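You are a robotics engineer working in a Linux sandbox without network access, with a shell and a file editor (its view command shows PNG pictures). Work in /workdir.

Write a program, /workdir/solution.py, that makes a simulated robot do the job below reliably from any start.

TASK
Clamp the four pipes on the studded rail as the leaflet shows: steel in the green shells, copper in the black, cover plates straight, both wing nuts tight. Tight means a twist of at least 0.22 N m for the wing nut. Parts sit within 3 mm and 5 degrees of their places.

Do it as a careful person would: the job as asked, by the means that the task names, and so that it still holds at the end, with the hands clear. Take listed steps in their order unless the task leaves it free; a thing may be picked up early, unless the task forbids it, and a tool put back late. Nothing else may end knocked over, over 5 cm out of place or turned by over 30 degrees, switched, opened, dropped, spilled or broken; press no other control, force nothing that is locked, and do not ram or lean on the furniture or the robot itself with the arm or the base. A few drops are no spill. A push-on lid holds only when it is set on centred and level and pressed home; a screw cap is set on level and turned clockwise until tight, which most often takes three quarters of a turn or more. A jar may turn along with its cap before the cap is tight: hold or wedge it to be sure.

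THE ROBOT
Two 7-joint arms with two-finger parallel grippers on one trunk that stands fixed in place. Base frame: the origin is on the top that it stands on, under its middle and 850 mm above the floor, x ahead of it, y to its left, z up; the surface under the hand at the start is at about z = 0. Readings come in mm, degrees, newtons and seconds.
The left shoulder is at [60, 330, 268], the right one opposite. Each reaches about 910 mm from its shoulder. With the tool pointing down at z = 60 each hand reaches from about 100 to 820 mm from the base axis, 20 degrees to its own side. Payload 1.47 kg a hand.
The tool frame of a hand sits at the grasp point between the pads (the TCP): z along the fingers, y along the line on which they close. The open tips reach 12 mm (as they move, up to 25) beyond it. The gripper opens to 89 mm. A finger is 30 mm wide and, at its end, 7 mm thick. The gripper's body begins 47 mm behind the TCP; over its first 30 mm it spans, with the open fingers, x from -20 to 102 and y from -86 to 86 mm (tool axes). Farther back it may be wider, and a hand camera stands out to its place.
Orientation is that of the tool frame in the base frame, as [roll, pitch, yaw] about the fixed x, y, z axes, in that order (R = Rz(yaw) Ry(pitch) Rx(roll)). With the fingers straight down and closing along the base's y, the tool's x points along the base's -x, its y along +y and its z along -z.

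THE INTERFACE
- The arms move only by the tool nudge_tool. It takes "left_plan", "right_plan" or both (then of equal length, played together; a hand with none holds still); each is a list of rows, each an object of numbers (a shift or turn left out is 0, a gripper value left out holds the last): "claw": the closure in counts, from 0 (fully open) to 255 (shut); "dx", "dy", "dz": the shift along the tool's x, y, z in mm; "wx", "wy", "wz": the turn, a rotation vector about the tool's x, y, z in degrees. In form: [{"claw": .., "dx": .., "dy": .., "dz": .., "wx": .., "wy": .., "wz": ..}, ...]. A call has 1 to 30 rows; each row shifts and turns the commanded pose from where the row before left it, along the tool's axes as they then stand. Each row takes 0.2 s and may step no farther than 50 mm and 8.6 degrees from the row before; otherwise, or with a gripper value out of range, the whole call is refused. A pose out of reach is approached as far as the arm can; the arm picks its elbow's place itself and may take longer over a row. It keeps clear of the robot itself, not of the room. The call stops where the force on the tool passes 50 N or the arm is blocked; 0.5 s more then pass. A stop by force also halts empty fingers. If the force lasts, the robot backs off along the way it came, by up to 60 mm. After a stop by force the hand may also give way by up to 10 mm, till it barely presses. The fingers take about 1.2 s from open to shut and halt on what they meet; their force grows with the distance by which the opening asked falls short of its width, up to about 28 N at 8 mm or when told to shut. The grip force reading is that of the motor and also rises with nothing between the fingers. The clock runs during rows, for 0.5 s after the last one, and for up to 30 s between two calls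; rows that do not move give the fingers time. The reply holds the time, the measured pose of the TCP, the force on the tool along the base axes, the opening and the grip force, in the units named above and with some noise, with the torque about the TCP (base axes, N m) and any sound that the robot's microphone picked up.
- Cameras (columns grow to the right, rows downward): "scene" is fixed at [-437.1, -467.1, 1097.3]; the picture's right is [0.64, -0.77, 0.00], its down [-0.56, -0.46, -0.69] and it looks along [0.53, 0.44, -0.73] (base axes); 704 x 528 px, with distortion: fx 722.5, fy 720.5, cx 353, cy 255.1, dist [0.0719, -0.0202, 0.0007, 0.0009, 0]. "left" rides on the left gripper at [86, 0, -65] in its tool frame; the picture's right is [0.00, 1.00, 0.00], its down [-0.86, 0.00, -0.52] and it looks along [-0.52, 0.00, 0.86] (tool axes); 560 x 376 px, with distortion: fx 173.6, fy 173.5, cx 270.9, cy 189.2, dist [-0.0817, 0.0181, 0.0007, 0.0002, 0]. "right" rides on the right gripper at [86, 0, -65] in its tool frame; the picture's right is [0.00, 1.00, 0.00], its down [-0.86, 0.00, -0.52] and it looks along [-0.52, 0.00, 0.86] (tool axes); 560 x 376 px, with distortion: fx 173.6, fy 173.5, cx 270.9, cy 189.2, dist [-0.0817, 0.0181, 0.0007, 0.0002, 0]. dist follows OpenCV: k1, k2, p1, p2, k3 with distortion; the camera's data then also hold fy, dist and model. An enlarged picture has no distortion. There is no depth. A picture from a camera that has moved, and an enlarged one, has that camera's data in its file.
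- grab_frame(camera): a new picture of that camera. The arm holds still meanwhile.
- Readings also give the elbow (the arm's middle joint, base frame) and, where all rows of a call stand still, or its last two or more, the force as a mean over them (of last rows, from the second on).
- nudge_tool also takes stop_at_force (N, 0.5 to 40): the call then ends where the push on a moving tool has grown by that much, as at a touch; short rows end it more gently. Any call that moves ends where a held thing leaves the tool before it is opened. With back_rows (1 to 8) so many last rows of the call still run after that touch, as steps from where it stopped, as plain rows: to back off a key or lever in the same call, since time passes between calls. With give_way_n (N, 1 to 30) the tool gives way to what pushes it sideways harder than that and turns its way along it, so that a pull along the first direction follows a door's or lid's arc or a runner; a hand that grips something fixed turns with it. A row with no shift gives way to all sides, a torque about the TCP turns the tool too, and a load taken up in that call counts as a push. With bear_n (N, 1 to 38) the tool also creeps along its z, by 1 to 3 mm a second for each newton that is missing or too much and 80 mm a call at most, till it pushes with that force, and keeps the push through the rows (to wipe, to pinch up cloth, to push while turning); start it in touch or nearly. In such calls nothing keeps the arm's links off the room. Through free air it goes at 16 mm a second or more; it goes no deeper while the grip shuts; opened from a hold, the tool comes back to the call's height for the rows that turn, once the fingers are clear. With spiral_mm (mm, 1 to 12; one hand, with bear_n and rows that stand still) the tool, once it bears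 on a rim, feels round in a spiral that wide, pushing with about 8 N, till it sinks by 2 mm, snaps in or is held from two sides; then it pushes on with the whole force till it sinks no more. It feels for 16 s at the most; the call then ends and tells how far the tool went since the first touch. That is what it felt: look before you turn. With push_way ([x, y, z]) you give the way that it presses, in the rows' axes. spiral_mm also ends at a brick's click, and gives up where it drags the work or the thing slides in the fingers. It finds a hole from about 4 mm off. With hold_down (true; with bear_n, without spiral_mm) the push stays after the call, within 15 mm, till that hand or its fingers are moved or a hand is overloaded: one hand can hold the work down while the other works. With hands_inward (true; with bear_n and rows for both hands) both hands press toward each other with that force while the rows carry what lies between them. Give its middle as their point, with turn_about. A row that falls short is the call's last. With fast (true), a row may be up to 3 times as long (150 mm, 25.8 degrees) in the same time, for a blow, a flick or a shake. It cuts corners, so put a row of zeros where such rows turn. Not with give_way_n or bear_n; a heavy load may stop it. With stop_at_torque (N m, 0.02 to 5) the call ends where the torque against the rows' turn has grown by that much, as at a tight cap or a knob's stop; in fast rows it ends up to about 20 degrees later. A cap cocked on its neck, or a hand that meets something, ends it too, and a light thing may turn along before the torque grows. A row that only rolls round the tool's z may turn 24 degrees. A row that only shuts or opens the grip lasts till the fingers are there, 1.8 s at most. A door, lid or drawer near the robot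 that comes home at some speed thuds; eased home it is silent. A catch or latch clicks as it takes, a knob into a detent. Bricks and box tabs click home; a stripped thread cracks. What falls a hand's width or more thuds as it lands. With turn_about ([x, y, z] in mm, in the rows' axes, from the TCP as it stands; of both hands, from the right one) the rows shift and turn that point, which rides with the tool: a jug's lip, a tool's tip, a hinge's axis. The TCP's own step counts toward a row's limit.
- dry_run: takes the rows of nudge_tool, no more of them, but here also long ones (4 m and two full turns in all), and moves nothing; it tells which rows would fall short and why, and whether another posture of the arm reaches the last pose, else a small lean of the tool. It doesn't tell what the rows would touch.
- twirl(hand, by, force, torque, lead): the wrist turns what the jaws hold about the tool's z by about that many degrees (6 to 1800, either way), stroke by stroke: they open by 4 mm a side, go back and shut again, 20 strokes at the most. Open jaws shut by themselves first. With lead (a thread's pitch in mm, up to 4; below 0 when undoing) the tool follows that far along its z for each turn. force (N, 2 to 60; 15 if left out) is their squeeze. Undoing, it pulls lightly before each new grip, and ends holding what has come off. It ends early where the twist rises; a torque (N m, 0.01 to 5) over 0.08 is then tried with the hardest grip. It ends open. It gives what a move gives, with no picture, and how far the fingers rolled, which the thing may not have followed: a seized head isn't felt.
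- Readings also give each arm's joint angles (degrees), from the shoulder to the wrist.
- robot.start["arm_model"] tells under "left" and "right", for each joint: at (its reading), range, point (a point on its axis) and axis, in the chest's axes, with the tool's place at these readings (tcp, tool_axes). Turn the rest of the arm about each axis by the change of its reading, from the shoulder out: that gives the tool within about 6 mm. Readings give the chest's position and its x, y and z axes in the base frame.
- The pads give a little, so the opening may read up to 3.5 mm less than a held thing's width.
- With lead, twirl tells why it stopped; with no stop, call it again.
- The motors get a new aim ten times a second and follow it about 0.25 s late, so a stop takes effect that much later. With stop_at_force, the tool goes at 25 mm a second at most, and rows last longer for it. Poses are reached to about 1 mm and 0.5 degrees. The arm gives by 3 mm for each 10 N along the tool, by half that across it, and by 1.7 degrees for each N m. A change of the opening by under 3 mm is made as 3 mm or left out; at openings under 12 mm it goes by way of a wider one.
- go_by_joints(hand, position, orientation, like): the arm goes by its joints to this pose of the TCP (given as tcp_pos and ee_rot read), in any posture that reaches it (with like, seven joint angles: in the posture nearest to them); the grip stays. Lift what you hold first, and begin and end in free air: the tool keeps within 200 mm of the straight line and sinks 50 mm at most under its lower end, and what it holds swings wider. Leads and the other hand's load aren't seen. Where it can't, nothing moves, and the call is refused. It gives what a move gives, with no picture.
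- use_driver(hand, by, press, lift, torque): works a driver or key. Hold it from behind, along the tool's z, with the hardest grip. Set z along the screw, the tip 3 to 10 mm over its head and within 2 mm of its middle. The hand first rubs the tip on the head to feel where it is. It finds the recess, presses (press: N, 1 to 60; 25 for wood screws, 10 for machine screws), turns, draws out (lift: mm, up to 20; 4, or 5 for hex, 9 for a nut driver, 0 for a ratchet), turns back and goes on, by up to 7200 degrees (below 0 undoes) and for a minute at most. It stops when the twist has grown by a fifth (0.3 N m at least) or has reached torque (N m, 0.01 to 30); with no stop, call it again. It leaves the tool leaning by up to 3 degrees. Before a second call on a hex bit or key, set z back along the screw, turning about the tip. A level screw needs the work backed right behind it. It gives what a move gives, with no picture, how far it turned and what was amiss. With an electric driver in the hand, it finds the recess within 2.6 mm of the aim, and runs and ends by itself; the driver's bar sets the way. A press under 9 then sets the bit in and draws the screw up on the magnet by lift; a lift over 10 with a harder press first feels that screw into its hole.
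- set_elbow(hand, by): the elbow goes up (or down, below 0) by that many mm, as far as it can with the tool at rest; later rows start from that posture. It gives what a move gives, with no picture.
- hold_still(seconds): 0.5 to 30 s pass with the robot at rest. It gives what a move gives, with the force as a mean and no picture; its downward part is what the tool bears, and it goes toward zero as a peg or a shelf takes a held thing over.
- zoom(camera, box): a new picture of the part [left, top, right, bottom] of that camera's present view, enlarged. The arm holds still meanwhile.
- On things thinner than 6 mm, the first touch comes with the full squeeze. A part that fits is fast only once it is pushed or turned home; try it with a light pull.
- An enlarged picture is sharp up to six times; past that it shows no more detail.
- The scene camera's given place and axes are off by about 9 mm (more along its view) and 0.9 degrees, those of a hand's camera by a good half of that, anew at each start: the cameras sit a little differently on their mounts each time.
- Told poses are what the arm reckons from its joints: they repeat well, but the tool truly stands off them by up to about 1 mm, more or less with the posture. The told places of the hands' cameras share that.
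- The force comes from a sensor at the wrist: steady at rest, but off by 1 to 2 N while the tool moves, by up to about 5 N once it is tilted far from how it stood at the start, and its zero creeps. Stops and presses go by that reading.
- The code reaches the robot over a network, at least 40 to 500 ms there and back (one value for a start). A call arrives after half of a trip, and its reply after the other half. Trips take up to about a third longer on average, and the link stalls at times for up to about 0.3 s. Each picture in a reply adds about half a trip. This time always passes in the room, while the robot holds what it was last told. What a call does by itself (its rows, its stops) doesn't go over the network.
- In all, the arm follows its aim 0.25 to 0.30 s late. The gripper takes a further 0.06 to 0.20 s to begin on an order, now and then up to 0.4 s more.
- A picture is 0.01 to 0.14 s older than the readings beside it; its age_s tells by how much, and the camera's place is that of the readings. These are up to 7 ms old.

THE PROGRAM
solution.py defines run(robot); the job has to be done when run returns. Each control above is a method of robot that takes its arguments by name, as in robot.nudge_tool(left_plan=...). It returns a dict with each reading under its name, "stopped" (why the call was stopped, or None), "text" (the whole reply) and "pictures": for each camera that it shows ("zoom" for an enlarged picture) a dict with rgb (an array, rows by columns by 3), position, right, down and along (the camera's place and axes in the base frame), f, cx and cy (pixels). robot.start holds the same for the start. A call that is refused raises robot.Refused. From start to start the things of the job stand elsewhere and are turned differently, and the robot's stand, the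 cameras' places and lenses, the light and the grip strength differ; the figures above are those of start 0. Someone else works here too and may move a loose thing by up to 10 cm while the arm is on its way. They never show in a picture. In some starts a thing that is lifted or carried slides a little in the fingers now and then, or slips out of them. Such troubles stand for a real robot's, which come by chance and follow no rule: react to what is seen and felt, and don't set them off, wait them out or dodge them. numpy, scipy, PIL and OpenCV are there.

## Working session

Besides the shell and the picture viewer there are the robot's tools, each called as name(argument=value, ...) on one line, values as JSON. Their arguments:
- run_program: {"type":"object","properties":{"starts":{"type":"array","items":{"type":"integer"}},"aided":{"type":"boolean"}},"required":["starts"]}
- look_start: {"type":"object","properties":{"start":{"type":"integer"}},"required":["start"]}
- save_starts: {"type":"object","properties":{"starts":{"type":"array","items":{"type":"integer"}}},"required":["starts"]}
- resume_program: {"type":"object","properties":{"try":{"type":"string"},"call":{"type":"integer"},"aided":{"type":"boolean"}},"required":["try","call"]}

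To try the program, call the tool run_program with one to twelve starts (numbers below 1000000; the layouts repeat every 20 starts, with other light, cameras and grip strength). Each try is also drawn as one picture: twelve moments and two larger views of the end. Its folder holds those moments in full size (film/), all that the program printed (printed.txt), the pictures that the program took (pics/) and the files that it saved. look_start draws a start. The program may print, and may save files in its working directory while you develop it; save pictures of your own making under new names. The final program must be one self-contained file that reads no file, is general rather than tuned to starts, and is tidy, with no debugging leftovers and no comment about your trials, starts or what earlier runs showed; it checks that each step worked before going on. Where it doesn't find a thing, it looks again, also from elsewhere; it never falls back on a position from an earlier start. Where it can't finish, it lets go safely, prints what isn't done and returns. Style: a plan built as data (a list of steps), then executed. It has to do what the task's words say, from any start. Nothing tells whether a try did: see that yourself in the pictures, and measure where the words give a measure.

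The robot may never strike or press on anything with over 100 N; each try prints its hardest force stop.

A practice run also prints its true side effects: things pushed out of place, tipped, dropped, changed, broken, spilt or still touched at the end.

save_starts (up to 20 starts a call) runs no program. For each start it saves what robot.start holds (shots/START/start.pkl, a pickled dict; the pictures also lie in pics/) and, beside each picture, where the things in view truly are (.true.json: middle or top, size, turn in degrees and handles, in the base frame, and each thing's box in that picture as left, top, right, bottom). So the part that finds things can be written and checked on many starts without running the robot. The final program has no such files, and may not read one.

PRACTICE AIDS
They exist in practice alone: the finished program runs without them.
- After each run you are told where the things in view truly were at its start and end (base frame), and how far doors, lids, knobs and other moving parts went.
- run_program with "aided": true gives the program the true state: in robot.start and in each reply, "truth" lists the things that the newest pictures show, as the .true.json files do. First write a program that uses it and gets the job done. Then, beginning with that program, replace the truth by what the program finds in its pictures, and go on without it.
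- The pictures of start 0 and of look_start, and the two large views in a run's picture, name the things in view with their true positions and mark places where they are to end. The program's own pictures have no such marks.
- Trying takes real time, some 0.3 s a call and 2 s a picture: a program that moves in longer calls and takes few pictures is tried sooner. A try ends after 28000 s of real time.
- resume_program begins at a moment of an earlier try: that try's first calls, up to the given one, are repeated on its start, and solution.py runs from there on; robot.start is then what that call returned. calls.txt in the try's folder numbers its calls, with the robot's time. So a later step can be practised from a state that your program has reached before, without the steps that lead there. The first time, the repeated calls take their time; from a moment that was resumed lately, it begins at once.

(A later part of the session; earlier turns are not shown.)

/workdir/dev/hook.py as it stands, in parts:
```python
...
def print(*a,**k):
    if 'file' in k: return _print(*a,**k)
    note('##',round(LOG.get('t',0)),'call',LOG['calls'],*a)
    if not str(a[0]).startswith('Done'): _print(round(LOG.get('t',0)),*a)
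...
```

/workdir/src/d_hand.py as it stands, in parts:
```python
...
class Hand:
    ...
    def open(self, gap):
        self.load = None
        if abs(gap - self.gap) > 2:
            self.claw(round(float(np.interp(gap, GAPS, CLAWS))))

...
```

```bash
cd /workdir; for s in 20 69 36; do echo "=== $s"; awk '/take|rake/{p=1} p' runs/028_start$s/log.txt | cut -c1-230 | head -70; done
```

```text
=== 20
 take 32 wing nut [ 267.1 -322.1   19.9] right stage w 20.9 o 37 at [ 6.  -4.2  0. ] lean 0 -> 0 goal [ 150. -385.   20.] tip 90
  identify ['v025_remeasure-r-wing'] [ 267. -322.   20.] -> [ 267.8 -321.7   20. ] yaw 8.1 up [-0.  1.  0.] q 0.60 err [-0.2  0.3 -0. ] (yaw 8.0 tilt 90)
  gap 20.0 force [0.1 0.2 0.2] [-0.   0.  -0.4  0.  -0.1  0. ]
  in hand 26 [ 0.1  1.1 -0.5] [-0.8 -0.1 -0.4] gap 20.0 err [-1.2  1.3 -0. ] (yaw 13.0 tilt 91)
  in hand 27 [ 0.   0.7 -0.1] [-0.9  0.   0.1] gap 20.0 err [-0.2  1.2  0.2] (yaw -39.0 tilt 91)
    move 46 {'stop_at_force': 3} [  0.3   0.  -11.4] turn 0 gap 20 F [-0.1 -0.2  0.7] T [0.01 0.01 0.02] 2.3s stopped in row 8 (right hand): the force on the tool changed by as muc
  release at [ 149.9 -385.    20.2] [-0.1 -0.2  0.7]
  identify ['v028_remeasure-r-wing'] [ 150. -385.   20.] -> [ 147.  -384.8   20. ] yaw -39.6 up [0.29 0.96 0.  ] q 0.75 err [ 0.   0.2 -0. ] (yaw -39.0 tilt 90)
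 take 49 wing nut [ 147.  -384.8   20. ] right stage w 20.9 o 37 at [ 5.8 -1.4  0. ] lean 2 -> 15 goal [ 225. -385.   20.] tip 90
  identify ['v029_remeasure-r-wing'] [ 147. -385.   20.] -> [ 147.1 -384.7   20. ] yaw -39.1 up [ 0.29  0.96 -0.  ] q 0.62 err [ 0.1  0.3 -0. ] (yaw -39.0 tilt 90)
## 70 call 57 wing nut tight on the left stud: the fingers did not get hold of the wing nut
 take 57 wing nut [ 147.1 -384.7   20. ] right stage w 20.9 o 37 at [ 5.8 -1.4  0. ] lean 2 -> 15 goal [ 225. -385.   20.] tip 90
  identify ['v030_remeasure-r-wing'] [ 147. -385.   20.] -> [ 144.4 -388.3   20. ] yaw -10.6 up [0.29 0.96 0.  ] q 0.68 err [ 0.4 -0.3 -0. ] (yaw -10.0 tilt 90)
## 76 call 59 wing nut tight on the left stud: the wing nut needs another grip
 take 59 wing nut [ 144.4 -388.3   20. ] right stage w 20.9 o 37 at [ 5.8 -1.4  0. ] lean 2 -> 15 goal [ 225. -385.   20.] tip 90
  identify ['v031_remeasure-r-wing'] [ 144. -388.   20.] -> [ 144.2 -388.4   20. ] yaw -9.9 up [ 0.29  0.96 -0.  ] q 0.74 err [ 0.2 -0.4 -0. ] (yaw -10.0 tilt 90)
## 92 call 66 wing nut tight on the left stud: the fingers did not get hold of the wing nut
 take 66 wing nut [ 144.2 -388.4   20. ] right stage w 20.9 o 37 at [ 5.8 -1.4  0. ] lean 2 -> 15 goal [ 225. -385.   20.] tip 90
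  identify ['v032_remeasure-r-wing'] [ 144. -388.   20.] -> [ 143.  -392.8   20. ] yaw 19.0 up [0.29 0.96 0.  ] q 0.67 err [ 0.  -0.8 -0. ] (yaw 19.0 tilt 90)
## 98 call 68 wing nut tight on the left stud: the wing nut needs another grip
 take 68 wing nut [ 143.  -392.8   20. ] right stage w 20.9 o 37 at [-1.2  6.2  0. ] lean 43 -> 60 goal [ 240. -310.   20.] tip 90
  identify ['v033_remeasure-r-wing'] [ 143. -393.   20.] -> [ 143.3 -392.7   20. ] yaw 19.2 up [0.29 0.96 0.  ] q 0.56 err [ 0.3 -0.7 -0. ] (yaw 19.0 tilt 90)
## 112 call 76 wing nut tight on the left stud: the fingers did not get hold of the wing nut
 take 76 wing nut [ 143.3 -392.7   20. ] right stage w 20.9 o 37 at [-1.2  6.2  0. ] lean 43 -> 60 goal [ 240. -310.   20.] tip 90
  identify ['v034_remeasure-r-wing'] [ 143. -393.   20.] -> [ 149.7 -397.3   20. ] yaw 50.0 up [0.29 0.96 0.  ] q 0.66 err [ 0.7 -0.3 -0. ] (yaw 50.0 tilt 90)
## 114 call 78 wing nut tight on the left stud: the wing nut needs another grip
 take 78 wing nut [ 149.7 -397.3   20. ] right stage w 20.9 o 37 at [-2.7  5.8  0. ] lean 28 -> 45 goal [ 150. -385.   20.] tip 90
  identify ['v035_remeasure-r-wing'] [ 150. -397.   20.] -> [ 149.  -396.7   20. ] yaw 44.1 up [ 0.29  0.96 -0.  ] q 0.69 err [ 0.   0.3 -0. ] (yaw 50.0 tilt 90)
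## 131 call 86 wing nut tight on the left stud: the fingers did not get hold of the wing nut
## 131 call 86 FAILED every attempt failed
 take 86 wing nut [ 149.  -396.7   20. ] right stage w 20.9 o 37 at [-2.7  5.8  0. ] lean 28 -> 45 goal [ 150. -385.   20.] tip 90
  identify ['v036_remeasure-r-wing'] [ 149. -397.   20.] -> [ 156.7 -397.    20. ] yaw 43.0 up [-0.29  0.96  0.  ] q 0.76 err [-0.3 -1.  -0. ] (yaw 43.0 tilt 90)
## 134 call 89 wing nut tight on the right stud: the wing nut needs another grip
 take 89 wing nut [ 156.7 -397.    20. ] right stage w 20.9 o 37 at [-5.8 -1.6  0. ] lean 2 -> 15 goal [ 225. -385.   20.] tip 90
  identify ['v037_remeasure-r-wing'] [ 157. -397.   20.] -> [ 156.4 -396.5   20. ] yaw 43.6 up [-0.29  0.96 -0.  ] q 0.55 err [-0.6 -0.5 -0. ] (yaw 43.0 tilt 90)
## 147 call 96 wing nut tight on the right stud: the fingers did not get hold of the wing nut
 take 96 wing nut [ 156.4 -396.5   20. ] right stage w 20.9 o 37 at [-5.8 -1.6  0. ] lean 2 -> 15 goal [ 225. -385.   20.] tip 90
  identify ['v038_remeasure-r-wing'] [ 156. -397.   20.] -> [ 159.5 -399.1   20. ] yaw 15.4 up [-0.29  0.96 -0.  ] q 0.72 err [-0.5  0.9 -0. ] (yaw 15.0 tilt 90)
## 153 call 98 wing nut tight on the right stud: the wing nut needs another grip
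 take 98 wing nut [ 159.5 -399.1   20. ] right stage w 20.9 o 37 at [-5.8 -1.6  0. ] lean 2 -> 15 goal [ 225. -385.   20.] tip 90
  identify ['v039_remeasure-r-wing'] [ 160. -399.   20.] -> [ 159.  -399.7   20. ] yaw 15.1 up [-0.29  0.96 -0.  ] q 0.63 err [-1.   0.3 -0. ] (yaw 15.0 tilt 90)
## 171 call 105 wing nut tight on the right stud: the fingers did not get hold of the wing nut
 take 105 wing nut [ 159.  -399.7   20. ] right stage w 20.9 o 37 at [-5.8 -1.6  0. ] lean 2 -> 15 goal [ 225. -385.   20.] tip 90
  identify ['v040_remeasure-r-wing'] [ 159. -400.   20.] -> [ 161.2 -402.1   20. ] yaw -14.9 up [-0.29  0.96 -0.  ] q 0.69 err [ 0.2 -0.1 -0. ] (yaw -15.0 tilt 90)
## 178 call 107 wing nut tight on the right stud: the wing nut needs another grip
 take 107 wing nut [ 161.2 -402.1   20. ] left stage w 20.9 o 37 at [1.4 6.1 0. ] lean 43 -> 60 goal [ 240. -310.   20.] tip 90
  identify ['v041_remeasure-l-wing'] [ 161. -402.   20.] -> [ 162.2 -401.4   20. ] yaw -15.0 up [-0.29  0.96 -0.  ] q 0.76 err [ 1.2  0.6 -0. ] (yaw -15.0 tilt 90)
## 200 call 118 wing nut tight on the right stud: the fingers did not get hold of the wing nut
 take 118 wing nut [ 162.2 -401.4   20. ] left stage w 20.9 o 37 at [1.4 6.1 0. ] lean 43 -> 60 goal [ 240. -310.   20.] tip 90
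  identify ['v042_remeasure-l-wing'] [ 162. -401.   20.] -> [ 157.1 -407.7   20. ] yaw -47.9 up [-0.29  0.96 -0.  ] q 0.68 err [ 1.1  0.3 -0. ] (yaw -48.0 tilt 90)
## 202 call 120 wing nut tight on the right stud: the wing nut needs another grip
 take 120 wing nut [ 157.1 -407.7   20. ] right stage w 20.9 o 37 at [2.8 5.7 0. ] lean 28 -> 45 goal [ 150. -385.   20.] tip 90
  identify ['v043_remeasure-r-wing'] [ 157. -408.   20.] -> [ 156.4 -408.8   20. ] yaw -48.6 up [-0.29  0.96 -0.  ] q 0.65 err [ 0.4 -0.8 -0. ] (yaw -48.0 tilt 90)
## 219 call 129 wing nut tight on the right stud: the fingers did not get hold of the wing nut
## 219 call 129 FAILED every attempt failed
=== 69
 take 30 wing nut [  31.  -245.5   20. ] right stage w 20.9 o 37 at [ 5.8 -1.4  0. ] lean 2 -> 15 goal [ 225. -385.   20.] tip 90
  identify ['v022_remeasure-r-wing'] [  31. -245.   20.] -> [  32.3 -245.    20. ] yaw 18.0 up [0.29 0.96 0.  ] q 0.83 err [-0.7 -0.  -0. ] (yaw 18.0 tilt 90)
## 54 call 38 wing nut tight on the left stud: the fingers did not get hold of the wing nut
 take 38 wing nut [  32.3 -245.    20. ] left stage w 20.9 o 37 at [ 6.  -4.2  0. ] lean 17 -> 0 goal [  30. -250.   20.] tip 90
  identify ['v023_remeasure-l-wing'] [  32. -245.   20.] -> [  34.8 -249.3   20. ] yaw 47.8 up [ 0.29  0.96 -0.  ] q 0.73 err [ 0.8 -0.3 -0. ] (yaw 47.0 tilt 90)
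## 65 call 43 wing nut tight on the left stud: the wing nut needs another grip
 take 43 wing nut [  34.8 -249.3   20. ] left stage w 20.9 o 37 at [ 5.3 -3.3  0. ] lean 2 -> 15 goal [  30. -250.   20.] tip 90
  identify ['v024_remeasure-l-wing'] [  35. -249.   20.] -> [  35.2 -248.6   20. ] yaw 46.9 up [0.29 0.96 0.  ] q 0.88 err [ 1.2  0.4 -0. ] (yaw 47.0 tilt 90)
  gap 19.6 force [0.1 0.5 0.6] [-0.2  0.   0.3  0.   0.1  0. ]
  in hand 25 [ 0.   5.  -0.3] [-1.5 -0.  -0.2] gap 19.6 err [-0.9  1.5  0. ] (yaw 56.0 tilt 89)
  in hand 26 [ 0.   4.7 -0.4] [-2.  -0.1  0.2] gap 19.6 err [ 1.  -1.2  0.3] (yaw -171.0 tilt 92)
    move 54 {'stop_at_force': 3} [  0.1   0.1 -11.5] turn -0 gap 20 F [-0.1 -0.5  0.8] T [0.08 0.01 0.02] 2.4s stopped in row 8 (left hand): the force on the tool changed by as much
  release at [  30.2 -250.1   20.3] [-0.1 -0.5  0.8]
  identify ['v027_remeasure-l-wing'] [  30. -250.   20.] -> [  32.7 -248.1   20.2] yaw -170.9 up [0.14 0.98 0.1 ] q 0.39 err [0.7 0.9 0.2] (yaw -171.0 tilt 90)
 take 58 wing nut [  32.7 -248.1   20.2] left stage w 20.9 o 37 at [ 5.8 -1.4  0. ] lean 9 -> 15 goal [ 135. -385.   20.] tip 90
  identify ['v028_remeasure-l-wing'] [  33. -248.   20.] -> [  33.6 -248.3   20. ] yaw -170.6 up [0.29 0.96 0.  ] q 0.76 err [ 1.6  0.7 -0. ] (yaw -171.0 tilt 90)
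## 109 call 61 wing nut tight on the left stud: the wing nut needs another grip
 take 61 wing nut [  33.6 -248.3   20. ] left stage w 20.9 o 37 at [1.  1.7 0. ] lean 13 -> 30 goal [  30. -250.   20.] tip 90
  identify ['v029_remeasure-l-wing'] [  34. -248.   20.] -> [  32.1 -248.8   20. ] yaw -171.1 up [0.11 0.99 0.05] q 0.37 err [0.1 0.2 0. ] (yaw -171.0 tilt 90)
## 118 call 63 wing nut tight on the left stud: the wing nut needs another grip
 take 63 wing nut [  32.1 -248.8   20. ] left stage w 40.4 o 56 at [ 0.  -4.2 10. ] lean 7 -> 65 goal [ 225.  -385.    24.9] tip 25
  identify ['v030_remeasure-l-wing'] [  32. -249.   20.] -> [  33.5 -249.    20. ] yaw -170.1 up [0.29 0.96 0.  ] q 0.76 err [ 1.5 -0.  -0. ] (yaw -171.0 tilt 90)
## 123 call 66 wing nut tight on the left stud: the wing nut needs another grip
 take 66 wing nut [  33.5 -249.    20. ] right stage w 20.9 o 37 at [ 5.8 -1.4  0. ] lean 2 -> 15 goal [ 135. -385.   20.] tip 90
  identify ['v031_remeasure-r-wing'] [  33. -249.   20.] -> [  31.8 -248.8   20. ] yaw -171.0 up [ 0.29  0.96 -0.  ] q 0.72 err [-0.2  0.2 -0. ] (yaw -171.0 tilt 90)
## 147 call 75 wing nut tight on the left stud: the fingers did not get hold of the wing nut
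 take 75 wing nut [  31.8 -248.8   20. ] left stage w 20.9 o 37 at [1.  1.7 0. ] lean 13 -> 30 goal [  30. -250.   20.] tip 90
  identify ['v032_remeasure-l-wing'] [  32. -249.   20.] -> [  30.9 -244.5   20. ] yaw -140.7 up [0.29 0.96 0.  ] q 0.63 err [-0.1  0.5 -0. ] (yaw -141.0 tilt 90)
## 161 call 80 wing nut tight on the left stud: the wing nut needs another grip
## 161 call 80 FAILED every attempt failed
 take 80 wing nut [  30.9 -244.5   20. ] left stage w 20.9 o 37 at [-2.7  5.8  0. ] lean 28 -> 45 goal [  30. -250.   20.] tip 90
  identify ['v033_remeasure-l-wing'] [  31. -245.   20.] -> [  32.  -243.7   20. ] yaw -141.5 up [ 0.29  0.96 -0.  ] q 0.75 err [ 1.   1.3 -0. ] (yaw -141.0 tilt 90)
## 178 call 87 wing nut tight on the right stud: the fingers did not get hold of the wing nut
 take 87 wing nut [  32.  -243.7   20. ] left stage w 20.9 o 37 at [-2.7  5.8  0. ] lean 28 -> 45 goal [  30. -250.   20.] tip 90
  identify ['v034_remeasure-l-wing'] [  32. -244.   20.] -> [  23.9 -243.1   20. ] yaw -142.4 up [-0.29  0.96 -0.  ] q 0.57 err [ 0.9  0.9 -0. ] (yaw -143.0 tilt 90)
## 179 call 89 wing nut tight on the right stud: the wing nut needs another grip
 take 89 wing nut [  23.9 -243.1   20. ] left stage w 20.9 o 37 at [-5.8 -1.6  0. ] lean 2 -> 15 goal [ 135. -385.   20.] tip 90
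  identify ['v035_remeasure-l-wing'] [  24. -243.   20.] -> [  24.1 -243.7   20. ] yaw -143.3 up [-0.29  0.96 -0.  ] q 0.82 err [ 1.1  0.3 -0. ] (yaw -143.0 tilt 90)
## 195 call 96 wing nut tight on the right stud: the fingers did not get hold of the wing nut
 take 96 wing nut [  24.1 -243.7   20. ] left stage w 20.9 o 37 at [-5.8 -1.6  0. ] lean 2 -> 15 goal [  30. -250.   20.] tip 90
  identify ['v036_remeasure-l-wing'] [  24. -244.   20.] -> [  21.4 -241.2   20. ] yaw -173.4 up [-0.29  0.96 -0.  ] q 0.56 err [ 0.4 -0.2 -0. ] (yaw -174.0 tilt 90)
## 202 call 98 wing nut tight on the right stud: the wing nut needs another grip
 take 98 wing nut [  21.4 -241.2   20. ] left stage w 20.9 o 37 at [-5.3 -3.5  0. ] lean 2 -> 15 goal [  30. -250.   20.] tip 90
  identify ['v037_remeasure-l-wing'] [  21. -241.   20.] -> [  21.5 -240.7   20. ] yaw -173.5 up [-0.29  0.96 -0.  ] q 0.77 err [ 0.5  0.3 -0. ] (yaw -174.0 tilt 90)
  gap 20.0 force [-0.2 -0.3  0.3] [ 0.1  0.  -0.8  0.   0.1  0. ]
  in hand 38 [-0.   2.7 -0.1] [-2.3  0.3  0.6] gap 20.0 err [-0.5 -1.6 -0. ] (yaw -180.0 tilt 90)
  in hand 39 [-0.  -0.5  0.3] [-3.1  0.5  1.7] gap 20.0 err [1.5 1.6 0.6] (yaw -7.0 tilt 92)
    move 109 {'stop_at_force': 3} [ -0.5   0.1 -12. ] turn 0 gap 20 F [-0.4 -0.4  0.3] T [ 0.05 -0.07  0.03] 2.4s stopped in row 8 (left hand): the force on the tool changed by as much
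  release at [  30.2 -250.3   20.2] [-0.4 -0.4  0.3]
  identify ['v040_remeasure-l-wing'] [  30. -250.   20.] -> [  32.5 -251.4   20. ] yaw -6.4 up [-0.  1.  0.] q 0.78 err [ 0.5  0.6 -0. ] (yaw -6.0 tilt 90)
 take 113 wing nut [  32.5 -251.4   20. ] right stage w 40.4 o 56 at [ 0.   6.4 -2.8] lean 60 -> 30 goal [  30.  -250.    22.4] tip 0
  identify ['v041_remeasure-r-wing'] [  32. -251.   20.] -> [  32.8 -251.7   20. ] yaw -6.2 up [-0.29  0.96 -0.  ] q 0.77 err [ 0.8  0.3 -0. ] (yaw -6.0 tilt 90)
## 244 call 118 wing nut tight on the right stud: the wing nut needs another grip
 take 118 wing nut [  32.8 -251.7   20. ] right stage w 20.9 o 37 at [-5.8 -1.6  0. ] lean 2 -> 15 goal [ 225. -385.   20.] tip 90
  identify ['v042_remeasure-r-wing'] [  33. -252.   20.] -> [  31.9 -251.4   20. ] yaw -6.2 up [-0.29  0.96 -0.  ] q 0.80 err [-0.1  0.6 -0. ] (yaw -6.0 tilt 90)
## 265 call 126 wing nut tight on the right stud: the fingers did not get hold of the wing nut
 take 126 wing nut [  31.9 -251.4   20. ] right stage w 20.9 o 37 at [-5.8 -1.6  0. ] lean 2 -> 15 goal [ 225. -385.   20.] tip 90
  identify ['v043_remeasure-r-wing'] [  32. -251.   20.] -> [  30.1 -256.3   20. ] yaw -35.1 up [-0.29  0.96  0.  ] q 0.76 err [-0.9 -0.3 -0. ] (yaw -35.0 tilt 90)
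## 271 call 128 wing nut tight on the right stud: the wing nut needs another grip
## 271 call 128 FAILED every attempt failed
=== 36
 take 29 wing nut [ 280.6 -241.6   20.1] right stage w 20.9 o 29 at [-1.2  6.2  0. ] lean 60 -> 60 goal [  45. -265.   20.] tip 90
  identify ['v023_remeasure-r-wing'] [ 281. -242.   20.] -> [ 282.1 -241.3   19.8] yaw -116.5 up [ 0.  1. -0.] q 0.54 err [ 0.1 -0.3 -0.2] (yaw -117.0 tilt 90)
## 42 call 38 wing nut tight on the left stud: the fingers did not get hold of the wing nut
 take 38 wing nut [ 282.1 -241.3   19.8] right stage w 20.9 o 29 at [-1.2  6.2  0. ] lean 60 -> 60 goal [  45. -265.   20.] tip 90
  identify ['v024_remeasure-r-wing'] [ 282. -241.   20.] -> [ 276.3 -240.7   20. ] yaw -81.8 up [-0.29  0.96 -0.  ] q 0.52 err [0.3 0.3 0. ] (yaw -82.0 tilt 90)
## 45 call 41 wing nut tight on the left stud: the wing nut needs another grip
 rake 41 wing nut [  61.3 -433.     9.4] right by [ 15. -26.   0.] tool z [-0.22 -0.13 -0.97] y [ 0.5  -0.87  0.  ] tip z 14.0
  identify ['v025_remeasure-r-wing'] [  61. -433.    9.] -> [  70.1 -427.2   18.9] yaw -164.7 up [-0.43  0.88  0.2 ] q 0.18 err [7.1 4.8 9.9] (yaw -166.0 tilt 79)
## 51 call 44 wing nut tight on the left stud: the wing nut is not where it was
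  identify ['v027_examine-r-wing'] [  69. -431.   20.] -> [  63.5 -432.     9.9] yaw -164.8 up [-0.42  0.89  0.19] q 0.41 err [0.5 0.  0.9] (yaw -166.0 tilt 79)
 rake 47 wing nut [  63.5 -432.     9.9] right by [ 15. -26.   0.] tool z [-0.13 -0.22 -0.97] y [-0.87  0.5   0.  ] tip z 14.0
  identify ['v028_remeasure-r-wing'] [  63. -432.   10.] -> [  62.5 -432.9   12.4] yaw -162.8 up [-0.    0.99  0.14] q 0.63 err [-0.5 -0.9  3.4] (yaw -166.0 tilt 79)
  identify ['v029_remeasure-r-wing'] [  77. -459.   12.] -> [  69.2 -450.1   10.5] yaw 176.3 up [ 0. -0.  1.] q 0.49 err [ 0.2 -0.1 -0.5] (yaw 176.0 tilt 0)
  raked to [  69.2 -450.1   10.5]
## 72 call 57 ready
## 72 call 57 wing nut tight on the right stud: no wing nut can be taken
  identify ['v031_examine-r-wing'] [ 285. -242.   20.] -> [ 276.8 -241.4   20. ] yaw -83.6 up [-0.18  0.98 -0.06] q 0.52 err [ 0.8 -0.4 -0. ] (yaw -82.0 tilt 90)
## 80 call 60 wing nut tight on the right stud: no wing nut can be taken
  identify ['v033_examine-r-wing'] [ 279. -239.   20.] -> [ 276.3 -240.1   20. ] yaw -82.6 up [-0.29  0.96  0.  ] q 0.57 err [ 0.3  0.9 -0. ] (yaw -82.0 tilt 90)
## 89 call 63 wing nut tight on the right stud: no wing nut can be taken
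  identify ['v035_examine-r-wing'] [ 282. -242.   20.] -> [ 276.7 -241.    20. ] yaw -81.5 up [-0.29  0.96  0.  ] q 0.72 err [ 0.7 -0.   0. ] (yaw -82.0 tilt 90)
## 97 call 67 wing nut tight on the right stud: no wing nut can be taken
  identify ['v037_examine-r-wing'] [ 279. -239.   20.] -> [ 275.4 -240.4   20. ] yaw -82.1 up [-0.29  0.96 -0.  ] q 0.56 err [-0.6  0.6  0. ] (yaw -82.0 tilt 90)
## 106 call 71 wing nut tight on the right stud: no wing nut can be taken
  identify ['v039_examine-r-wing'] [ 279. -239.   20.] -> [ 277.  -240.6   20. ] yaw -81.4 up [-0.29  0.96  0.  ] q 0.74 err [1.  0.4 0. ] (yaw -82.0 tilt 90)
## 115 call 75 wing nut tight on the right stud: no wing nut can be taken
  identify ['v041_examine-r-wing'] [ 279. -239.   20.] -> [ 275.8 -240.6   20. ] yaw -81.8 up [-0.29  0.96 -0.  ] q 0.59 err [-0.2  0.4 -0. ] (yaw -82.0 tilt 90)
## 124 call 79 wing nut tight on the right stud: no wing nut can be taken
  identify ['v043_examine-r-wing'] [ 279. -239.   20.] -> [ 276.9 -240.7   20. ] yaw -81.8 up [-0.29  0.96  0.  ] q 0.73 err [ 0.9  0.3 -0. ] (yaw -82.0 tilt 90)
## 132 call 83 wing nut tight on the right stud: no wing nut can be taken
## 132 call 83 FAILED every attempt failed
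```

```bash
cd /workdir; for s in 33 67 51; do echo "=== $s"; awk '/take|rake/{p=1} p' runs/028_start$s/log.txt | grep -v "^    move\|release" | sed 's/wing nut //; s/identify \[.v\([0-9]*\)[^]]*\] \[[^]]*\]/v\1/; s/tight on the//' | cut -c1-170 | head -48; done
```

```text
=== 33
 take 29 [ 256.4 -395.2   20. ] right stage w 40.4 o 56 at [ 0.   7.1 -7. ] lean 50 -> 20 goal [ 225.  -385.    24.9] tip 25
  v021 -> [ 256.2 -395.6   20. ] yaw -116.0 up [ 0.  1. -0.] q 0.71 err [ 0.2 -1.6 -0. ] (yaw -117.0 tilt 90)
  gap 41.3 force [-0.3  0.6  0.2] [ 0.2  0.  -0.6  0.  -0.2  0. ]
  in hand 22 [-0.  -2.9 -0.1] [-1.6  0.1  0.4] gap 41.3 err [ 0.4 -1.3 -0. ] (yaw -117.0 tilt 90)
  in hand 23 [-0.1 -3.5  0.3] [-1.2  0.1 -0.2] gap 41.3 err [-0.4 -0.9 -1.4] (yaw 135.0 tilt 25)
  v024 -> [ 220.2 -389.4   22.4] yaw 134.6 up [-0.  0.  1.] q 0.73 err [-0.8 -0.4 -0.6] (yaw 135.0 tilt 0)
## 60 call 45 ready
 rake 45 [ 185.7 -446.1    6.8] right by [-29.  -8.   0.] tool z [-0.13  0.22 -0.97] y [0.87 0.5  0.  ] tip z 14.0
  v025 -> [ 185.7 -445.3    6.8] yaw 43.2 up [-0.    0.87 -0.5 ] q 0.47 err [-0.3 -0.3 -0.2] (yaw 44.0 tilt 119)
  v026 -> [ 181.6 -444.2    8. ] yaw 48.6 up [ 0.29  0.96 -0.  ] q 0.43 err [-0.4 -0.2 -0. ] (yaw 49.0 tilt 90)
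  raked to [ 181.6 -444.2    8. ]
 rake 56 [ 181.6 -444.2    8. ] right by [-26. -15.   0.] tool z [-0.07  0.25 -0.97] y [0.97 0.26 0.  ] tip z 14.0
  v027 -> [ 181.7 -444.1    8. ] yaw 49.2 up [ 0.29  0.96 -0.  ] q 0.41 err [-0.3 -0.1 -0. ] (yaw 49.0 tilt 90)
  v028 -> [ 169.2 -447.7    8. ] yaw 46.0 up [0.29 0.96 0.  ] q 0.44 err [ 0.2  0.3 -0. ] (yaw 46.0 tilt 90)
  raked to [ 169.2 -447.7    8. ]
 take 67 [ 169.2 -447.7    8. ] right stage w 20.9 o 29 at [-2.7  5.8  0. ] lean 28 -> 45 goal [ 135. -385.   20.] tip 90
  v029 -> [ 169.2 -447.6    8. ] yaw 45.7 up [0.29 0.96 0.  ] q 0.54 err [ 0.2  0.4 -0. ] (yaw 46.0 tilt 90)
## 115 call 73  right stud: the fingers did not get hold of the wing nut
 take 73 [ 169.2 -447.6    8. ] right stage w 20.9 o 29 at [-2.7  5.8  0. ] lean 28 -> 45 goal [ -30. -190.   20.] tip 90
  v030 -> [ 169. -448.    8.] yaw 45.8 up [ 0.29  0.96 -0.  ] q 0.52 err [-0.  0. -0.] (yaw 46.0 tilt 90)
## 129 call 79  right stud: the fingers did not get hold of the wing nut
 take 79 [ 169. -448.    8.] right stage w 20.9 o 29 at [-2.7  5.8  0. ] lean 28 -> 45 goal [ 135. -385.   20.] tip 90
  v031 -> [ 169.  -447.9    8. ] yaw 45.6 up [0.29 0.96 0.  ] q 0.54 err [-0.   0.1 -0. ] (yaw 46.0 tilt 90)
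## 143 call 85  right stud: the fingers did not get hold of the wing nut
 take 85 [ 169.  -447.9    8. ] right stage w 20.9 o 29 at [-2.7  5.8  0. ] lean 28 -> 45 goal [ -30. -190.   20.] tip 90
  v032 -> [ 168.6 -447.9    8. ] yaw 45.8 up [ 0.29  0.96 -0.  ] q 0.52 err [-0.4  0.1 -0. ] (yaw 46.0 tilt 90)
## 156 call 91  right stud: the fingers did not get hold of the wing nut
 rake 91 [ 168.6 -447.9    8. ] right by [-29.  -8.   0.] tool z [ 0.    0.26 -0.97] y [ 1. -0.  0.] tip z 14.0
  v033 -> [ 169.2 -448.1    8. ] yaw 45.8 up [0.29 0.96 0.  ] q 0.47 err [ 0.2 -0.1 -0. ] (yaw 46.0 tilt 90)
  v034 -> [ 168.9 -447.8    8. ] yaw 46.1 up [0.29 0.96 0.  ] q 0.46 err [-0.1  0.2 -0. ] (yaw 46.0 tilt 90)
  raked to [ 168.9 -447.8    8. ]
 take 101 [ 168.9 -447.8    8. ] right stage w 20.9 o 29 at [-2.7  5.8  0. ] lean 28 -> 45 goal [ 135. -385.   20.] tip 90
  v035 -> [ 169.5 -447.3    8. ] yaw 45.6 up [0.29 0.96 0.  ] q 0.54 err [ 0.5  0.7 -0. ] (yaw 46.0 tilt 90)
## 190 call 107  right stud: the fingers did not get hold of the wing nut
## 190 call 107 FAILED every attempt failed
=== 67
 take 37 [  32.7 -264.2   20. ] right stage w 40.4 o 56 at [ 0.   5.  -4.9] lean 45 -> 30 goal [ 225.  -385.    24.2] tip 15
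  v028 -> [  33.2 -263.7   20. ] yaw 50.2 up [-0.16  0.99 -0.02] q 0.35 err [ 0.2  0.3 -0. ] (yaw 49.0 tilt 90)
## 53 call 41  left stud: the wing nut needs another grip
 take 41 [  33.2 -263.7   20. ] left stage w 20.9 o 37 at [-5.8 -1.6  0. ] lean 6 -> 15 goal [ -60. -190.   20.] tip 90
  v029 -> [  31.8 -264.1   20. ] yaw 50.0 up [-0.  1. -0.] q 0.69 err [-1.2 -0.1 -0. ] (yaw 49.0 tilt 90)
## 80 call 51  left stud: the fingers did not get hold of the wing nut
 take 51 [  31.8 -264.1   20. ] right stage w 40.4 o 56 at [ 0.   5.  -4.9] lean 45 -> 30 goal [ 225.  -385.    24.2] tip 15
  v030 -> [  36.7 -264.3   20. ] yaw 20.4 up [-0.29  0.96 -0.  ] q 0.49 err [ 0.7  0.7 -0. ] (yaw 21.0 tilt 90)
## 90 call 55  left stud: the wing nut needs another grip
 take 55 [  36.7 -264.3   20. ] left stage w 20.9 o 37 at [-1.   1.7  0. ] lean 13 -> 30 goal [  15. -175.   20.] tip 90
  v031 -> [  36.4 -264.8   20. ] yaw 21.3 up [-0.  1. -0.] q 0.30 err [ 0.4  0.2 -0. ] (yaw 21.0 tilt 90)
## 105 call 60  left stud: the wing nut needs another grip
 take 60 [  36.4 -264.8   20. ] left stage w 40.4 o 56 at [ 0.  -5.8  7. ] lean 0 -> 65 goal [ 225.  -385.    24.9] tip 25
  v032 -> [  36.5 -264.8   20. ] yaw 21.4 up [-0.29  0.96 -0.  ] q 0.71 err [ 0.5  0.2 -0. ] (yaw 21.0 tilt 90)
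## 113 call 63  left stud: the wing nut needs another grip
 take 63 [  36.5 -264.8   20. ] left stage w 20.9 o 37 at [-5.8 -1.6  0. ] lean 2 -> 15 goal [ -60. -190.   20.] tip 90
  v033 -> [  35.7 -264.5   20. ] yaw 21.5 up [-0.29  0.96  0.  ] q 0.72 err [-0.3  0.5 -0. ] (yaw 21.0 tilt 90)
## 133 call 71  left stud: the fingers did not get hold of the wing nut
 take 71 [  35.7 -264.5   20. ] left stage w 20.9 o 37 at [-1.   1.7  0. ] lean 13 -> 30 goal [  15. -175.   20.] tip 90
  v034 -> [  37.5 -270.2   20. ] yaw -7.5 up [-0.29  0.96  0.  ] q 0.73 err [ 0.5 -0.2 -0. ] (yaw -8.0 tilt 90)
## 139 call 73  left stud: the wing nut needs another grip
 take 73 [  37.5 -270.2   20. ] right stage w 20.9 o 37 at [-6.  -4.2  0. ] lean 17 -> 0 goal [ 225. -385.   20.] tip 90
  v035 -> [  36.4 -270.    20. ] yaw -7.3 up [-0.29  0.96  0.  ] q 0.60 err [-0.6  0.  -0. ] (yaw -8.0 tilt 90)
  gap 19.1 force [-0.5  0.3  0.1] [0.2 0.  0.2 0.  0.  0. ]
  in hand 36 [-0.   0.6  0.3] [-0.8 -0.   0.1] gap 19.1 err [-0.6  2.7 -0. ] (yaw -19.0 tilt 89)
  in hand 37 [ 0.   2.2 -0. ] [-1.  0. -0.] gap 18.7 err [-2.   1.6  0.2] (yaw 32.0 tilt 92)
  v038 -> [ 230.1 -384.6   20.8] yaw 32.7 up [-0.21  0.97  0.1 ] q 0.73 err [ 0.1 -0.6  0.8] (yaw 31.0 tilt 90)
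## 171 call 90 FAILED every attempt failed
 take 90 [ 230.1 -384.6   20.8] right stage w 20.9 o 37 at [-5.8 -1.6  0. ] lean 6 -> 15 goal [ 225. -385.   20.] tip 90
  v039 -> [ 229.9 -384.5   20.6] yaw 31.8 up [-0.19  0.98  0.07] q 0.78 err [-0.1 -0.5  0.6] (yaw 31.0 tilt 90)
## 187 call 98  right stud: the fingers did not get hold of the wing nut
 take 98 [ 229.9 -384.5   20.6] right stage w 20.9 o 37 at [-5.8 -1.6  0. ] lean 5 -> 15 goal [ 225. -385.   20.] tip 90
  v040 -> [ 234.2 -388.6   20. ] yaw 3.6 up [-0.29  0.96 -0.  ] q 0.70 err [ 0.2  0.4 -0. ] (yaw 4.0 tilt 90)
## 192 call 100  right stud: the wing nut needs another grip
 take 100 [ 234.2 -388.6   20. ] right stage w 20.9 o 37 at [-1.   1.7  0. ] lean 13 -> 30 goal [ 225. -385.   20.] tip 90
  v041 -> [ 234.1 -389.7   20.6] yaw 4.3 up [-0.16  0.98  0.07] q 0.70 err [ 0.1 -0.7  0.6] (yaw 4.0 tilt 90)
## 211 call 107  right stud: the fingers did not get hold of the wing nut
 take 107 [ 234.1 -389.7   20.6] right stage w 20.9 o 37 at [-5.8 -1.6  0. ] lean 7 -> 15 goal [ 225. -385.   20.] tip 90
  v042 -> [ 231.1 -393.8   20. ] yaw -26.7 up [-0.29  0.96 -0.  ] q 0.71 err [ 0.1  1.2 -0. ] (yaw -27.0 tilt 90)
## 217 call 110  right stud: the wing nut needs another grip
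 take 110 [ 231.1 -393.8   20. ] right stage w 20.9 o 37 at [1.4 6.1 0. ] lean 43 -> 60 goal [ 225. -385.   20.] tip 90
  v043 -> [ 231.1 -394.5   20. ] yaw -27.0 up [-0.29  0.96  0.  ] q 0.69 err [ 0.1  0.5 -0. ] (yaw -27.0 tilt 90)
## 235 call 117  right stud: the fingers did not get hold of the wing nut
 take 117 [ 231.1 -394.5   20. ] right stage w 20.9 o 37 at [1.4 6.1 0. ] lean 43 -> 60 goal [ 225. -385.   20.] tip 90
  v044 -> [ 226.  -398.5   20. ] yaw -60.8 up [-0.29  0.96  0.  ] q 0.68 err [ 0.   0.5 -0. ] (yaw -61.0 tilt 90)
## 237 call 119  right stud: the wing nut needs another grip
 take 119 [ 226.  -398.5   20. ] right stage w 20.9 o 37 at [-6.  -4.2  0. ] lean 17 -> 0 goal [ 225. -385.   20.] tip 90
  v045 -> [ 225.9 -397.8   20. ] yaw -60.4 up [-0.29  0.96  0.  ] q 0.53 err [-0.1  1.2 -0. ] (yaw -61.0 tilt 90)
=== 51
 take 32 [ 245.4 -283.1   20. ] right stage w 40.4 o 56 at [ 0.  -4.2 10. ] lean 0 -> 0 goal [ 225. -385.   20.] tip 90
  v025 -> [ 245.4 -283.2   20. ] yaw -140.3 up [0. 1. 0.] q 0.62 err [ 0.4  0.8 -0. ] (yaw -141.0 tilt 90)
  gap 41.2 force [-0.6  0.4  2.2] [-0.2  0.   0.2  0.  -0.2  0. ]
  in hand 26 [-0.  -0.1 -0.1] [ 0.4  0.1 -0.9] gap 41.2 err [ 0.4  0.8 -0. ] (yaw -140.0 tilt 90)
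  in hand 27 [-0.   0.1  0.2] [ 0.8  0.  -1.3] gap 41.2 err [ 2.4 -1.8 -0. ] (yaw 45.0 tilt 90)
  v028 -> [ 226.7 -382.8   20. ] yaw 44.1 up [-0.29  0.96  0.  ] q 0.76 err [ 2.7 -0.8  0. ] (yaw 45.0 tilt 90)
 take 50 [ 226.7 -382.8   20. ] right stage w 20.9 o 37 at [-5.8 -1.6  0. ] lean 2 -> 15 goal [ 240. -295.   20.] tip 90
  v029 -> [ 224.6 -382.6   20. ] yaw 44.5 up [-0.29  0.96 -0.  ] q 0.57 err [ 0.6 -0.6  0. ] (yaw 45.0 tilt 90)
  gap 19.6 force [-0.4  0.6  0.3] [-0.2  0.  -0.5  0.  -0.1  0. ]
  in hand 30 [-0.   4.6  0.3] [-2.5  0.1 -0.3] gap 19.6 err [-0.4  0.5  0. ] (yaw 35.0 tilt 90)
  in hand 31 [-0.   2.9  0.2] [-2.2  0.1 -0.2] gap 19.2 err [ 0.9  2.7 -0.1] (yaw -10.0 tilt 93)
  v032 -> [ 241.3 -296.5   20. ] yaw -9.7 up [-0.  1.  0.] q 0.78 err [ 0.3  0.5 -0. ] (yaw -10.0 tilt 90)
 take 66 [ 241.3 -296.5   20. ] right stage w 40.4 o 56 at [ 0.   5.  -4.9] lean 45 -> 30 goal [ 225.  -385.    24.2] tip 15
  v033 -> [ 243.8 -294.5   20. ] yaw -10.3 up [-0.29  0.96 -0.  ] q 0.76 err [ 2.8  2.5 -0. ] (yaw -10.0 tilt 90)
## 131 call 70  left stud: the wing nut needs another grip
 take 70 [ 243.8 -294.5   20. ] right stage w 20.9 o 37 at [-5.8 -1.6  0. ] lean 2 -> 15 goal [ 240. -295.   20.] tip 90
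  v034 -> [ 243.8 -297.2   20. ] yaw -10.3 up [-0.29  0.96  0.  ] q 0.79 err [ 2.8 -0.2 -0. ] (yaw -10.0 tilt 90)
  gap 20.4 force [-0.1  0.6 -0.1] [ 0.   0.  -0.7  0.  -0.   0. ]
  in hand 35 [-0.1 -0.3  0.3] [-0.3 -0.2  0.4] gap 20.4 err [ 2.9  0.3 -0. ] (yaw -15.0 tilt 90)
  in hand 36 [-0.1 -0.4  0.2] [-0.4 -0.3  0.4] gap 20.4 err [0.6 0.7 0.6] (yaw 86.0 tilt 92)
  v037 -> [ 241.2 -291.8   20. ] yaw 86.0 up [-0.29  0.96 -0.  ] q 0.76 err [ 2.2  1.2 -0. ] (yaw 86.0 tilt 90)
 take 90 [ 241.2 -291.8   20. ] right stage w 20.9 o 37 at [-5.8 -1.6  0. ] lean 2 -> 15 goal [ -30. -235.   20.] tip 90
  v038 -> [ 241.4 -292.5   20. ] yaw 85.8 up [-0.29  0.96  0.  ] q 0.85 err [ 2.4  0.5 -0. ] (yaw 86.0 tilt 90)
  gap 20.4 force [0.  0.4 0. ] [-0.3  0.  -0.2  0.  -0.1  0. ]
  in hand 39 [-0.1 -0.6  0.2] [-0.4 -0.3  0.7] gap 20.4 err [ 1.1  1.5 -0. ] (yaw 82.0 tilt 90)
  in hand 40 [ 0.  -0.1  0.2] [ 0.1 -0.1  0.4] gap 20.4 err [ 0.2 -0.6 -0.3] (yaw -140.0 tilt 91)
  v041 -> [ -32.  -235.9   20. ] yaw -138.3 up [-0.29  0.96 -0.  ] q 0.72 err [ 1.   0.1 -0. ] (yaw -139.0 tilt 90)
 take 108 [ -32.  -235.9   20. ] right stage w 20.9 o 37 at [-1.   1.7  0. ] lean 13 -> 30 goal [ 225. -385.   20.] tip 90
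  v042 -> [ -32.1 -235.5   20. ] yaw -138.9 up [-0.29  0.96 -0.  ] q 0.79 err [ 0.9  0.5 -0. ] (yaw -139.0 tilt 90)
## 227 call 116  left stud: the fingers did not get hold of the wing nut
 take 116 [ -32.1 -235.5   20. ] left stage w 20.9 o 37 at [-5.8 -1.6  0. ] lean 2 -> 15 goal [ -30. -235.   20.] tip 90
  v043 -> [ -33.6 -228.9   20. ] yaw -162.0 up [-0.29  0.96  0.  ] q 0.34 err [-0.6  0.1 -0. ] (yaw -162.0 tilt 90)
## 239 call 122  left stud: the wing nut needs another grip
 take 122 [ -33.6 -228.9   20. ] left stage w 20.9 o 37 at [-6.  -4.2  0. ] lean 17 -> 0 goal [ -30. -235.   20.] tip 90
  v044 -> [ -33.6 -230.    20. ] yaw -162.2 up [-0.29  0.96 -0.  ] q 0.60 err [-0.6 -1.  -0. ] (yaw -162.0 tilt 90)
  gap 20.0 force [-0.2  0.   0.9] [-1.1  0.  -0.3  0.  -0.1  0. ]
  in hand 45 [-0.1  1.5 -0.2] [ 0.9 -0.   1.9] gap 20.0 err [-0.8 -1.5 -0. ] (yaw -169.0 tilt 90)
  in hand 46 [-0.1  2.7 -0.1] [ 0.9 -0.1  0.8] gap 19.2 err [-1.6  0.1 -0. ] (yaw 79.0 tilt 92)
  v047 -> [ -27.9 -232.1   20. ] yaw 79.7 up [-0.29  0.96  0.  ] q 0.70 err [ 0.1  0.9 -0. ] (yaw 80.0 tilt 90)
## 270 call 136 FAILED every attempt failed
 take 136 [ -27.9 -232.1   20. ] left stage w 20.9 o 37 at [-5.8 -1.6  0. ] lean 2 -> 15 goal [ -30. -235.   20.] tip 90
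  v048 -> [ -28.1 -232.2   20. ] yaw 79.5 up [-0.29  0.96  0.  ] q 0.77 err [-0.1  0.8 -0. ] (yaw 80.0 tilt 90)
## 290 call 144  right stud: the fingers did not get hold of the wing nut
 take 144 [ -28.1 -232.2   20. ] left stage w 20.9 o 37 at [-5.8 -1.6  0. ] lean 2 -> 15 goal [ -30. -235.   20.] tip 90
  v049 -> [ -23.4 -235.6   20. ] yaw 51.8 up [-0.29  0.96  0.  ] q 0.58 err [ 0.6 -0.6 -0. ] (yaw 51.0 tilt 90)
## 298 call 146  right stud: the wing nut needs another grip
 take 146 [ -23.4 -235.6   20. ] left stage w 20.9 o 37 at [-5.8 -1.6  0. ] lean 2 -> 15 goal [ -30. -235.   20.] tip 90
  v050 -> [ -23.8 -235.9   20. ] yaw 51.5 up [-0.29  0.96  0.  ] q 0.59 err [ 0.2 -0.9 -0. ] (yaw 51.0 tilt 90)
```

```bash
cd /workdir; cat dev/lay.py dev/load.py dev/off.py dev/t4.py; python3 - <<'E'
import json,glob
for s in range(20):
    f=sorted(glob.glob(f'shots/{s}/pics/*scene*.true.json'))
    if not f: print(s,'none'); continue
    t=json.load(open(f[0])); ts=t['things'] if isinstance(t,dict) else t
    p=max([x['centre'] for x in ts if x['name']=='cover plate'],key=lambda c:c[1])
    print(s,[( [round(x['centre'][0]-p[0]+155),round(x['centre'][1]-p[1]-265),x['centre'][2]],x['yaw'],x['tilt']) for x in ts if 'nut' in x['name']])
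E
```

```text
import json,glob,numpy as np
def things(k):
    out=[]
    for f in sorted(glob.glob(f'/workdir/shots/{k}/pics/*.true.json')):
        for t in json.load(open(f))['things']:
            if not any(t['name']==u['name'] and t['centre']==u['centre'] for u in out): out.append(t)
    return out
def rail(ts):
    p=max([t['centre'] for t in ts if t['name']=='cover plate'],key=lambda c:c[1]); return np.array([p[0]-155,p[1]+265,0])
if __name__=='__main__':
  for k in range(20):
    ts=things(k); r=rail(ts)
    print(k,len(ts),r[:2],' '.join('%s(%d,%d,%d|%d,%d|%d..%d)'%(t['name'][0],*(np.array(t['centre'])-r),t['yaw'],t['tilt'],*t['foot_top_z']) for t in ts if t['name'][0] in 'gbw' and t['tilt']!=180))
import sys,glob,pickle,time,json,os
os.environ['OMP_NUM_THREADS']=os.environ['OPENBLAS_NUM_THREADS']='1'
sys.path.insert(0,'/workdir/dev')
for f in sorted(glob.glob('/workdir/src/*.py')): exec(compile(open(f).read(),f,'exec'))
np.set_printoptions(precision=2,suppress=True,linewidth=170); cv2.setNumThreads(1)
exec(open('/workdir/dev/truth.py').read())
import lay
BYNAME={k.name:k for k in KINDS.values()}
class FakeCell(Cell):
    def __init__(s,d):
        s.rail,s.board,s.hands,s.d=d['rail'],d.get('board',d['rail']),[],d
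        s.parts=[Part(BYNAME[n],P,pl) for n,P,pl in d['parts']]
    def robot_solids(s): return s.d.get('robot',[])
class FakeHand: pass
def loadview(f):
    d=pickle.load(open(f,'rb')); h=FakeHand(); h.side,h.camera,h.pose,h.gap,h.cell=d['side'],d['camera'],d['tool'],d['gap'],FakeCell(d)
    h.load,h.load_pose=(Part(BYNAME[d['load'][0]],np.eye(4)),d['load'][1]) if d.get('load') else (None,None)
    v=View(dict(rgb=cv2.imdecode(np.frombuffer(d['png'],np.uint8),1),f=d['f'],cx=d['cx'],cy=d['cy']),h); v.d=d; v.cell=h.cell; v.x=d['extra']; v.name=f.split('/')[-1][:-4]; v.file=f
    return v
def views(run,pat): return [loadview(f) for f in sorted(glob.glob(run+'/v*'+pat+'*.pkl'))]
def truths(run):
    k=int(run.rstrip('/').split('start')[-1])%20; ts=lay.things(k); rail=truth_rail(ts); return rail,[truth_part(t,rail) for t in ts]
def montage(ims,cols,scale=1,f='/workdir/v/a.png',names=None):
    ims=[cv2.resize(np.ascontiguousarray(i),None,fx=scale,fy=scale,interpolation=cv2.INTER_AREA) for i in ims]
    h=max(i.shape[0] for i in ims); w=max(i.shape[1] for i in ims); rows=(len(ims)+cols-1)//cols
    m=np.zeros((h*rows,w*cols,3),np.uint8)
    for k,i in enumerate(ims):
        if i.ndim==2: i=np.dstack([i]*3)
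        i=np.ascontiguousarray(i.astype(np.uint8))
        if names: cv2.putText(i,names[k],(3,11),0,.4,(255,0,0),1)
        m[k//cols*h:k//cols*h+i.shape[0],k%cols*w:k%cols*w+i.shape[1]]=i
    cv2.imwrite(f,m[...,::-1])
def overlay(v,items,k=1,colour=(255,0,255),im=None):
    im=cv2.resize(v.rgb,None,fx=k,fy=k,interpolation=cv2.INTER_CUBIC) if im is None else im
    for it in items:
        o=it if isinstance(it,Outline) else Outline(v,it[0],inverse(v.camera)@it[1],v.fingers())
        for p,r in zip(o.pixels,o.rim):
            p=(p+.5)*k-.5
            if 0<=p[0]<im.shape[1]-1 and 0<=p[1]<im.shape[0]-1: cv2.circle(im,(int(round(p[0])),int(round(p[1]))),1,colour if r else (0,255,255),-1)
    return im
exec(open('/workdir/dev/load.py').read()); exec(open('/workdir/dev/fake.py').read()); LOG={}
_h=open('/workdir/dev/hook.py').read(); exec(_h[_h.index('def restore_state'):])
exec(open('/workdir/dev/load.py').read())
def wire(v,boxes,k=2,colour=(255,0,255)):
    im=cv2.resize(v.rgb,None,fx=k,fy=k,interpolation=cv2.INTER_CUBIC)
    for P,h in boxes:
        C=np.array(list(itertools.product((-1,1),repeat=3)))
        for a,b in itertools.combinations(C,2):
            if (a!=b).sum()==1:
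                L=apply(inverse(v.camera)@P,np.linspace(a*h,b*h,200)); L=L[L[:,2]>20]
                for p in (v.pixels(L)+.5)*k-.5:
                    if 0<=p[0]<im.shape[1] and 0<=p[1]<im.shape[0]: im[int(p[1]),int(p[0])]=colour
    return im
if __name__=='__main__':
    fs=sys.argv[1:]; vs=[loadview(f) for f in fs]
    montage([wire(v,moved(v.cell.board,TALL_FIXTURE[:6])+moved(v.cell.rail,RAIL_SOLIDS[:1])) for v in vs],1)
0 [([268, -322, 20.0], 8.0, 90), ([192, -435, 10.0], 98.0, 87)]
1 [([250, -286, 20.0], 23.0, 90), ([133, -436, 9.0], -138.0, 80)]
2 [([230, -435, 10.0], 100.0, 86), ([253, -301, 20.0], 3.0, 90)]
3 [([169, -438, 9.0], 146.0, 83), ([261, -415, 20.0], 60.0, 90)]
4 [([259, -421, 20.0], -20.0, 90), ([153, -380, 20.0], 17.0, 90)]
5 [([186, -389, 20.0], -175.0, 90), ([245, -239, 20.0], -33.0, 90)]
6 [([256, -416, 20.0], -61.0, 90), ([267, -356, 20.0], 152.0, 90)]
7 [([33, -264, 20.0], 49.0, 90), ([219, -226, 20.0], 178.0, 90)]
8 [([240, -396, 20.0], -61.0, 90), ([50, -256, 20.0], -115.0, 90)]
9 [([33, -245, 20.0], 18.0, 90), ([280, -332, 20.0], 88.0, 90)]
10 [([-23, -439, 8.0], 47.0, 90), ([260, -354, 20.0], 143.0, 90)]
11 [([245, -284, 20.0], -141.0, 90), ([-120, -301, 8.0], -56.0, 90)]
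12 [([262, -286, 20.0], -99.0, 90), ([269, -368, 20.0], 116.0, 90)]
13 [([256, -394, 20.0], -117.0, 90), ([186, -445, 7.0], 44.0, 119)]
14 [([247, -313, 20.0], -14.0, 90), ([48, -254, 20.0], 144.0, 90)]
15 [([198, -436, 10.0], -92.0, 89), ([241, -377, 20.0], 148.0, 90)]
16 [([63, -432, 9.0], -166.0, 79), ([282, -241, 20.0], -117.0, 90)]
17 [([89, -434, 9.0], -174.0, 82), ([50, -155, 20.0], 179.0, 90)]
18 [([248, -248, 20.0], 18.0, 90), ([125, -421, 20.0], -127.0, 90)]
19 [([38, -251, 20.0], 52.0, 90), ([275, -307, 20.0], 82.0, 90)]
```

```bash
cd /workdir; ls runs/028_start69/v00* runs/028_start33/v00* runs/028_start67/v00* | grep run-; python3 dev/t4.py $(ls runs/028_start69/v00*run*)
```

```text
runs/028_start33/v005_run-r.pkl
runs/028_start33/v006_run-r.pkl
runs/028_start67/v005_run-r.pkl
runs/028_start67/v006_run-r.pkl
runs/028_start69/v005_run-r.pkl
runs/028_start69/v006_run-r.pkl
```

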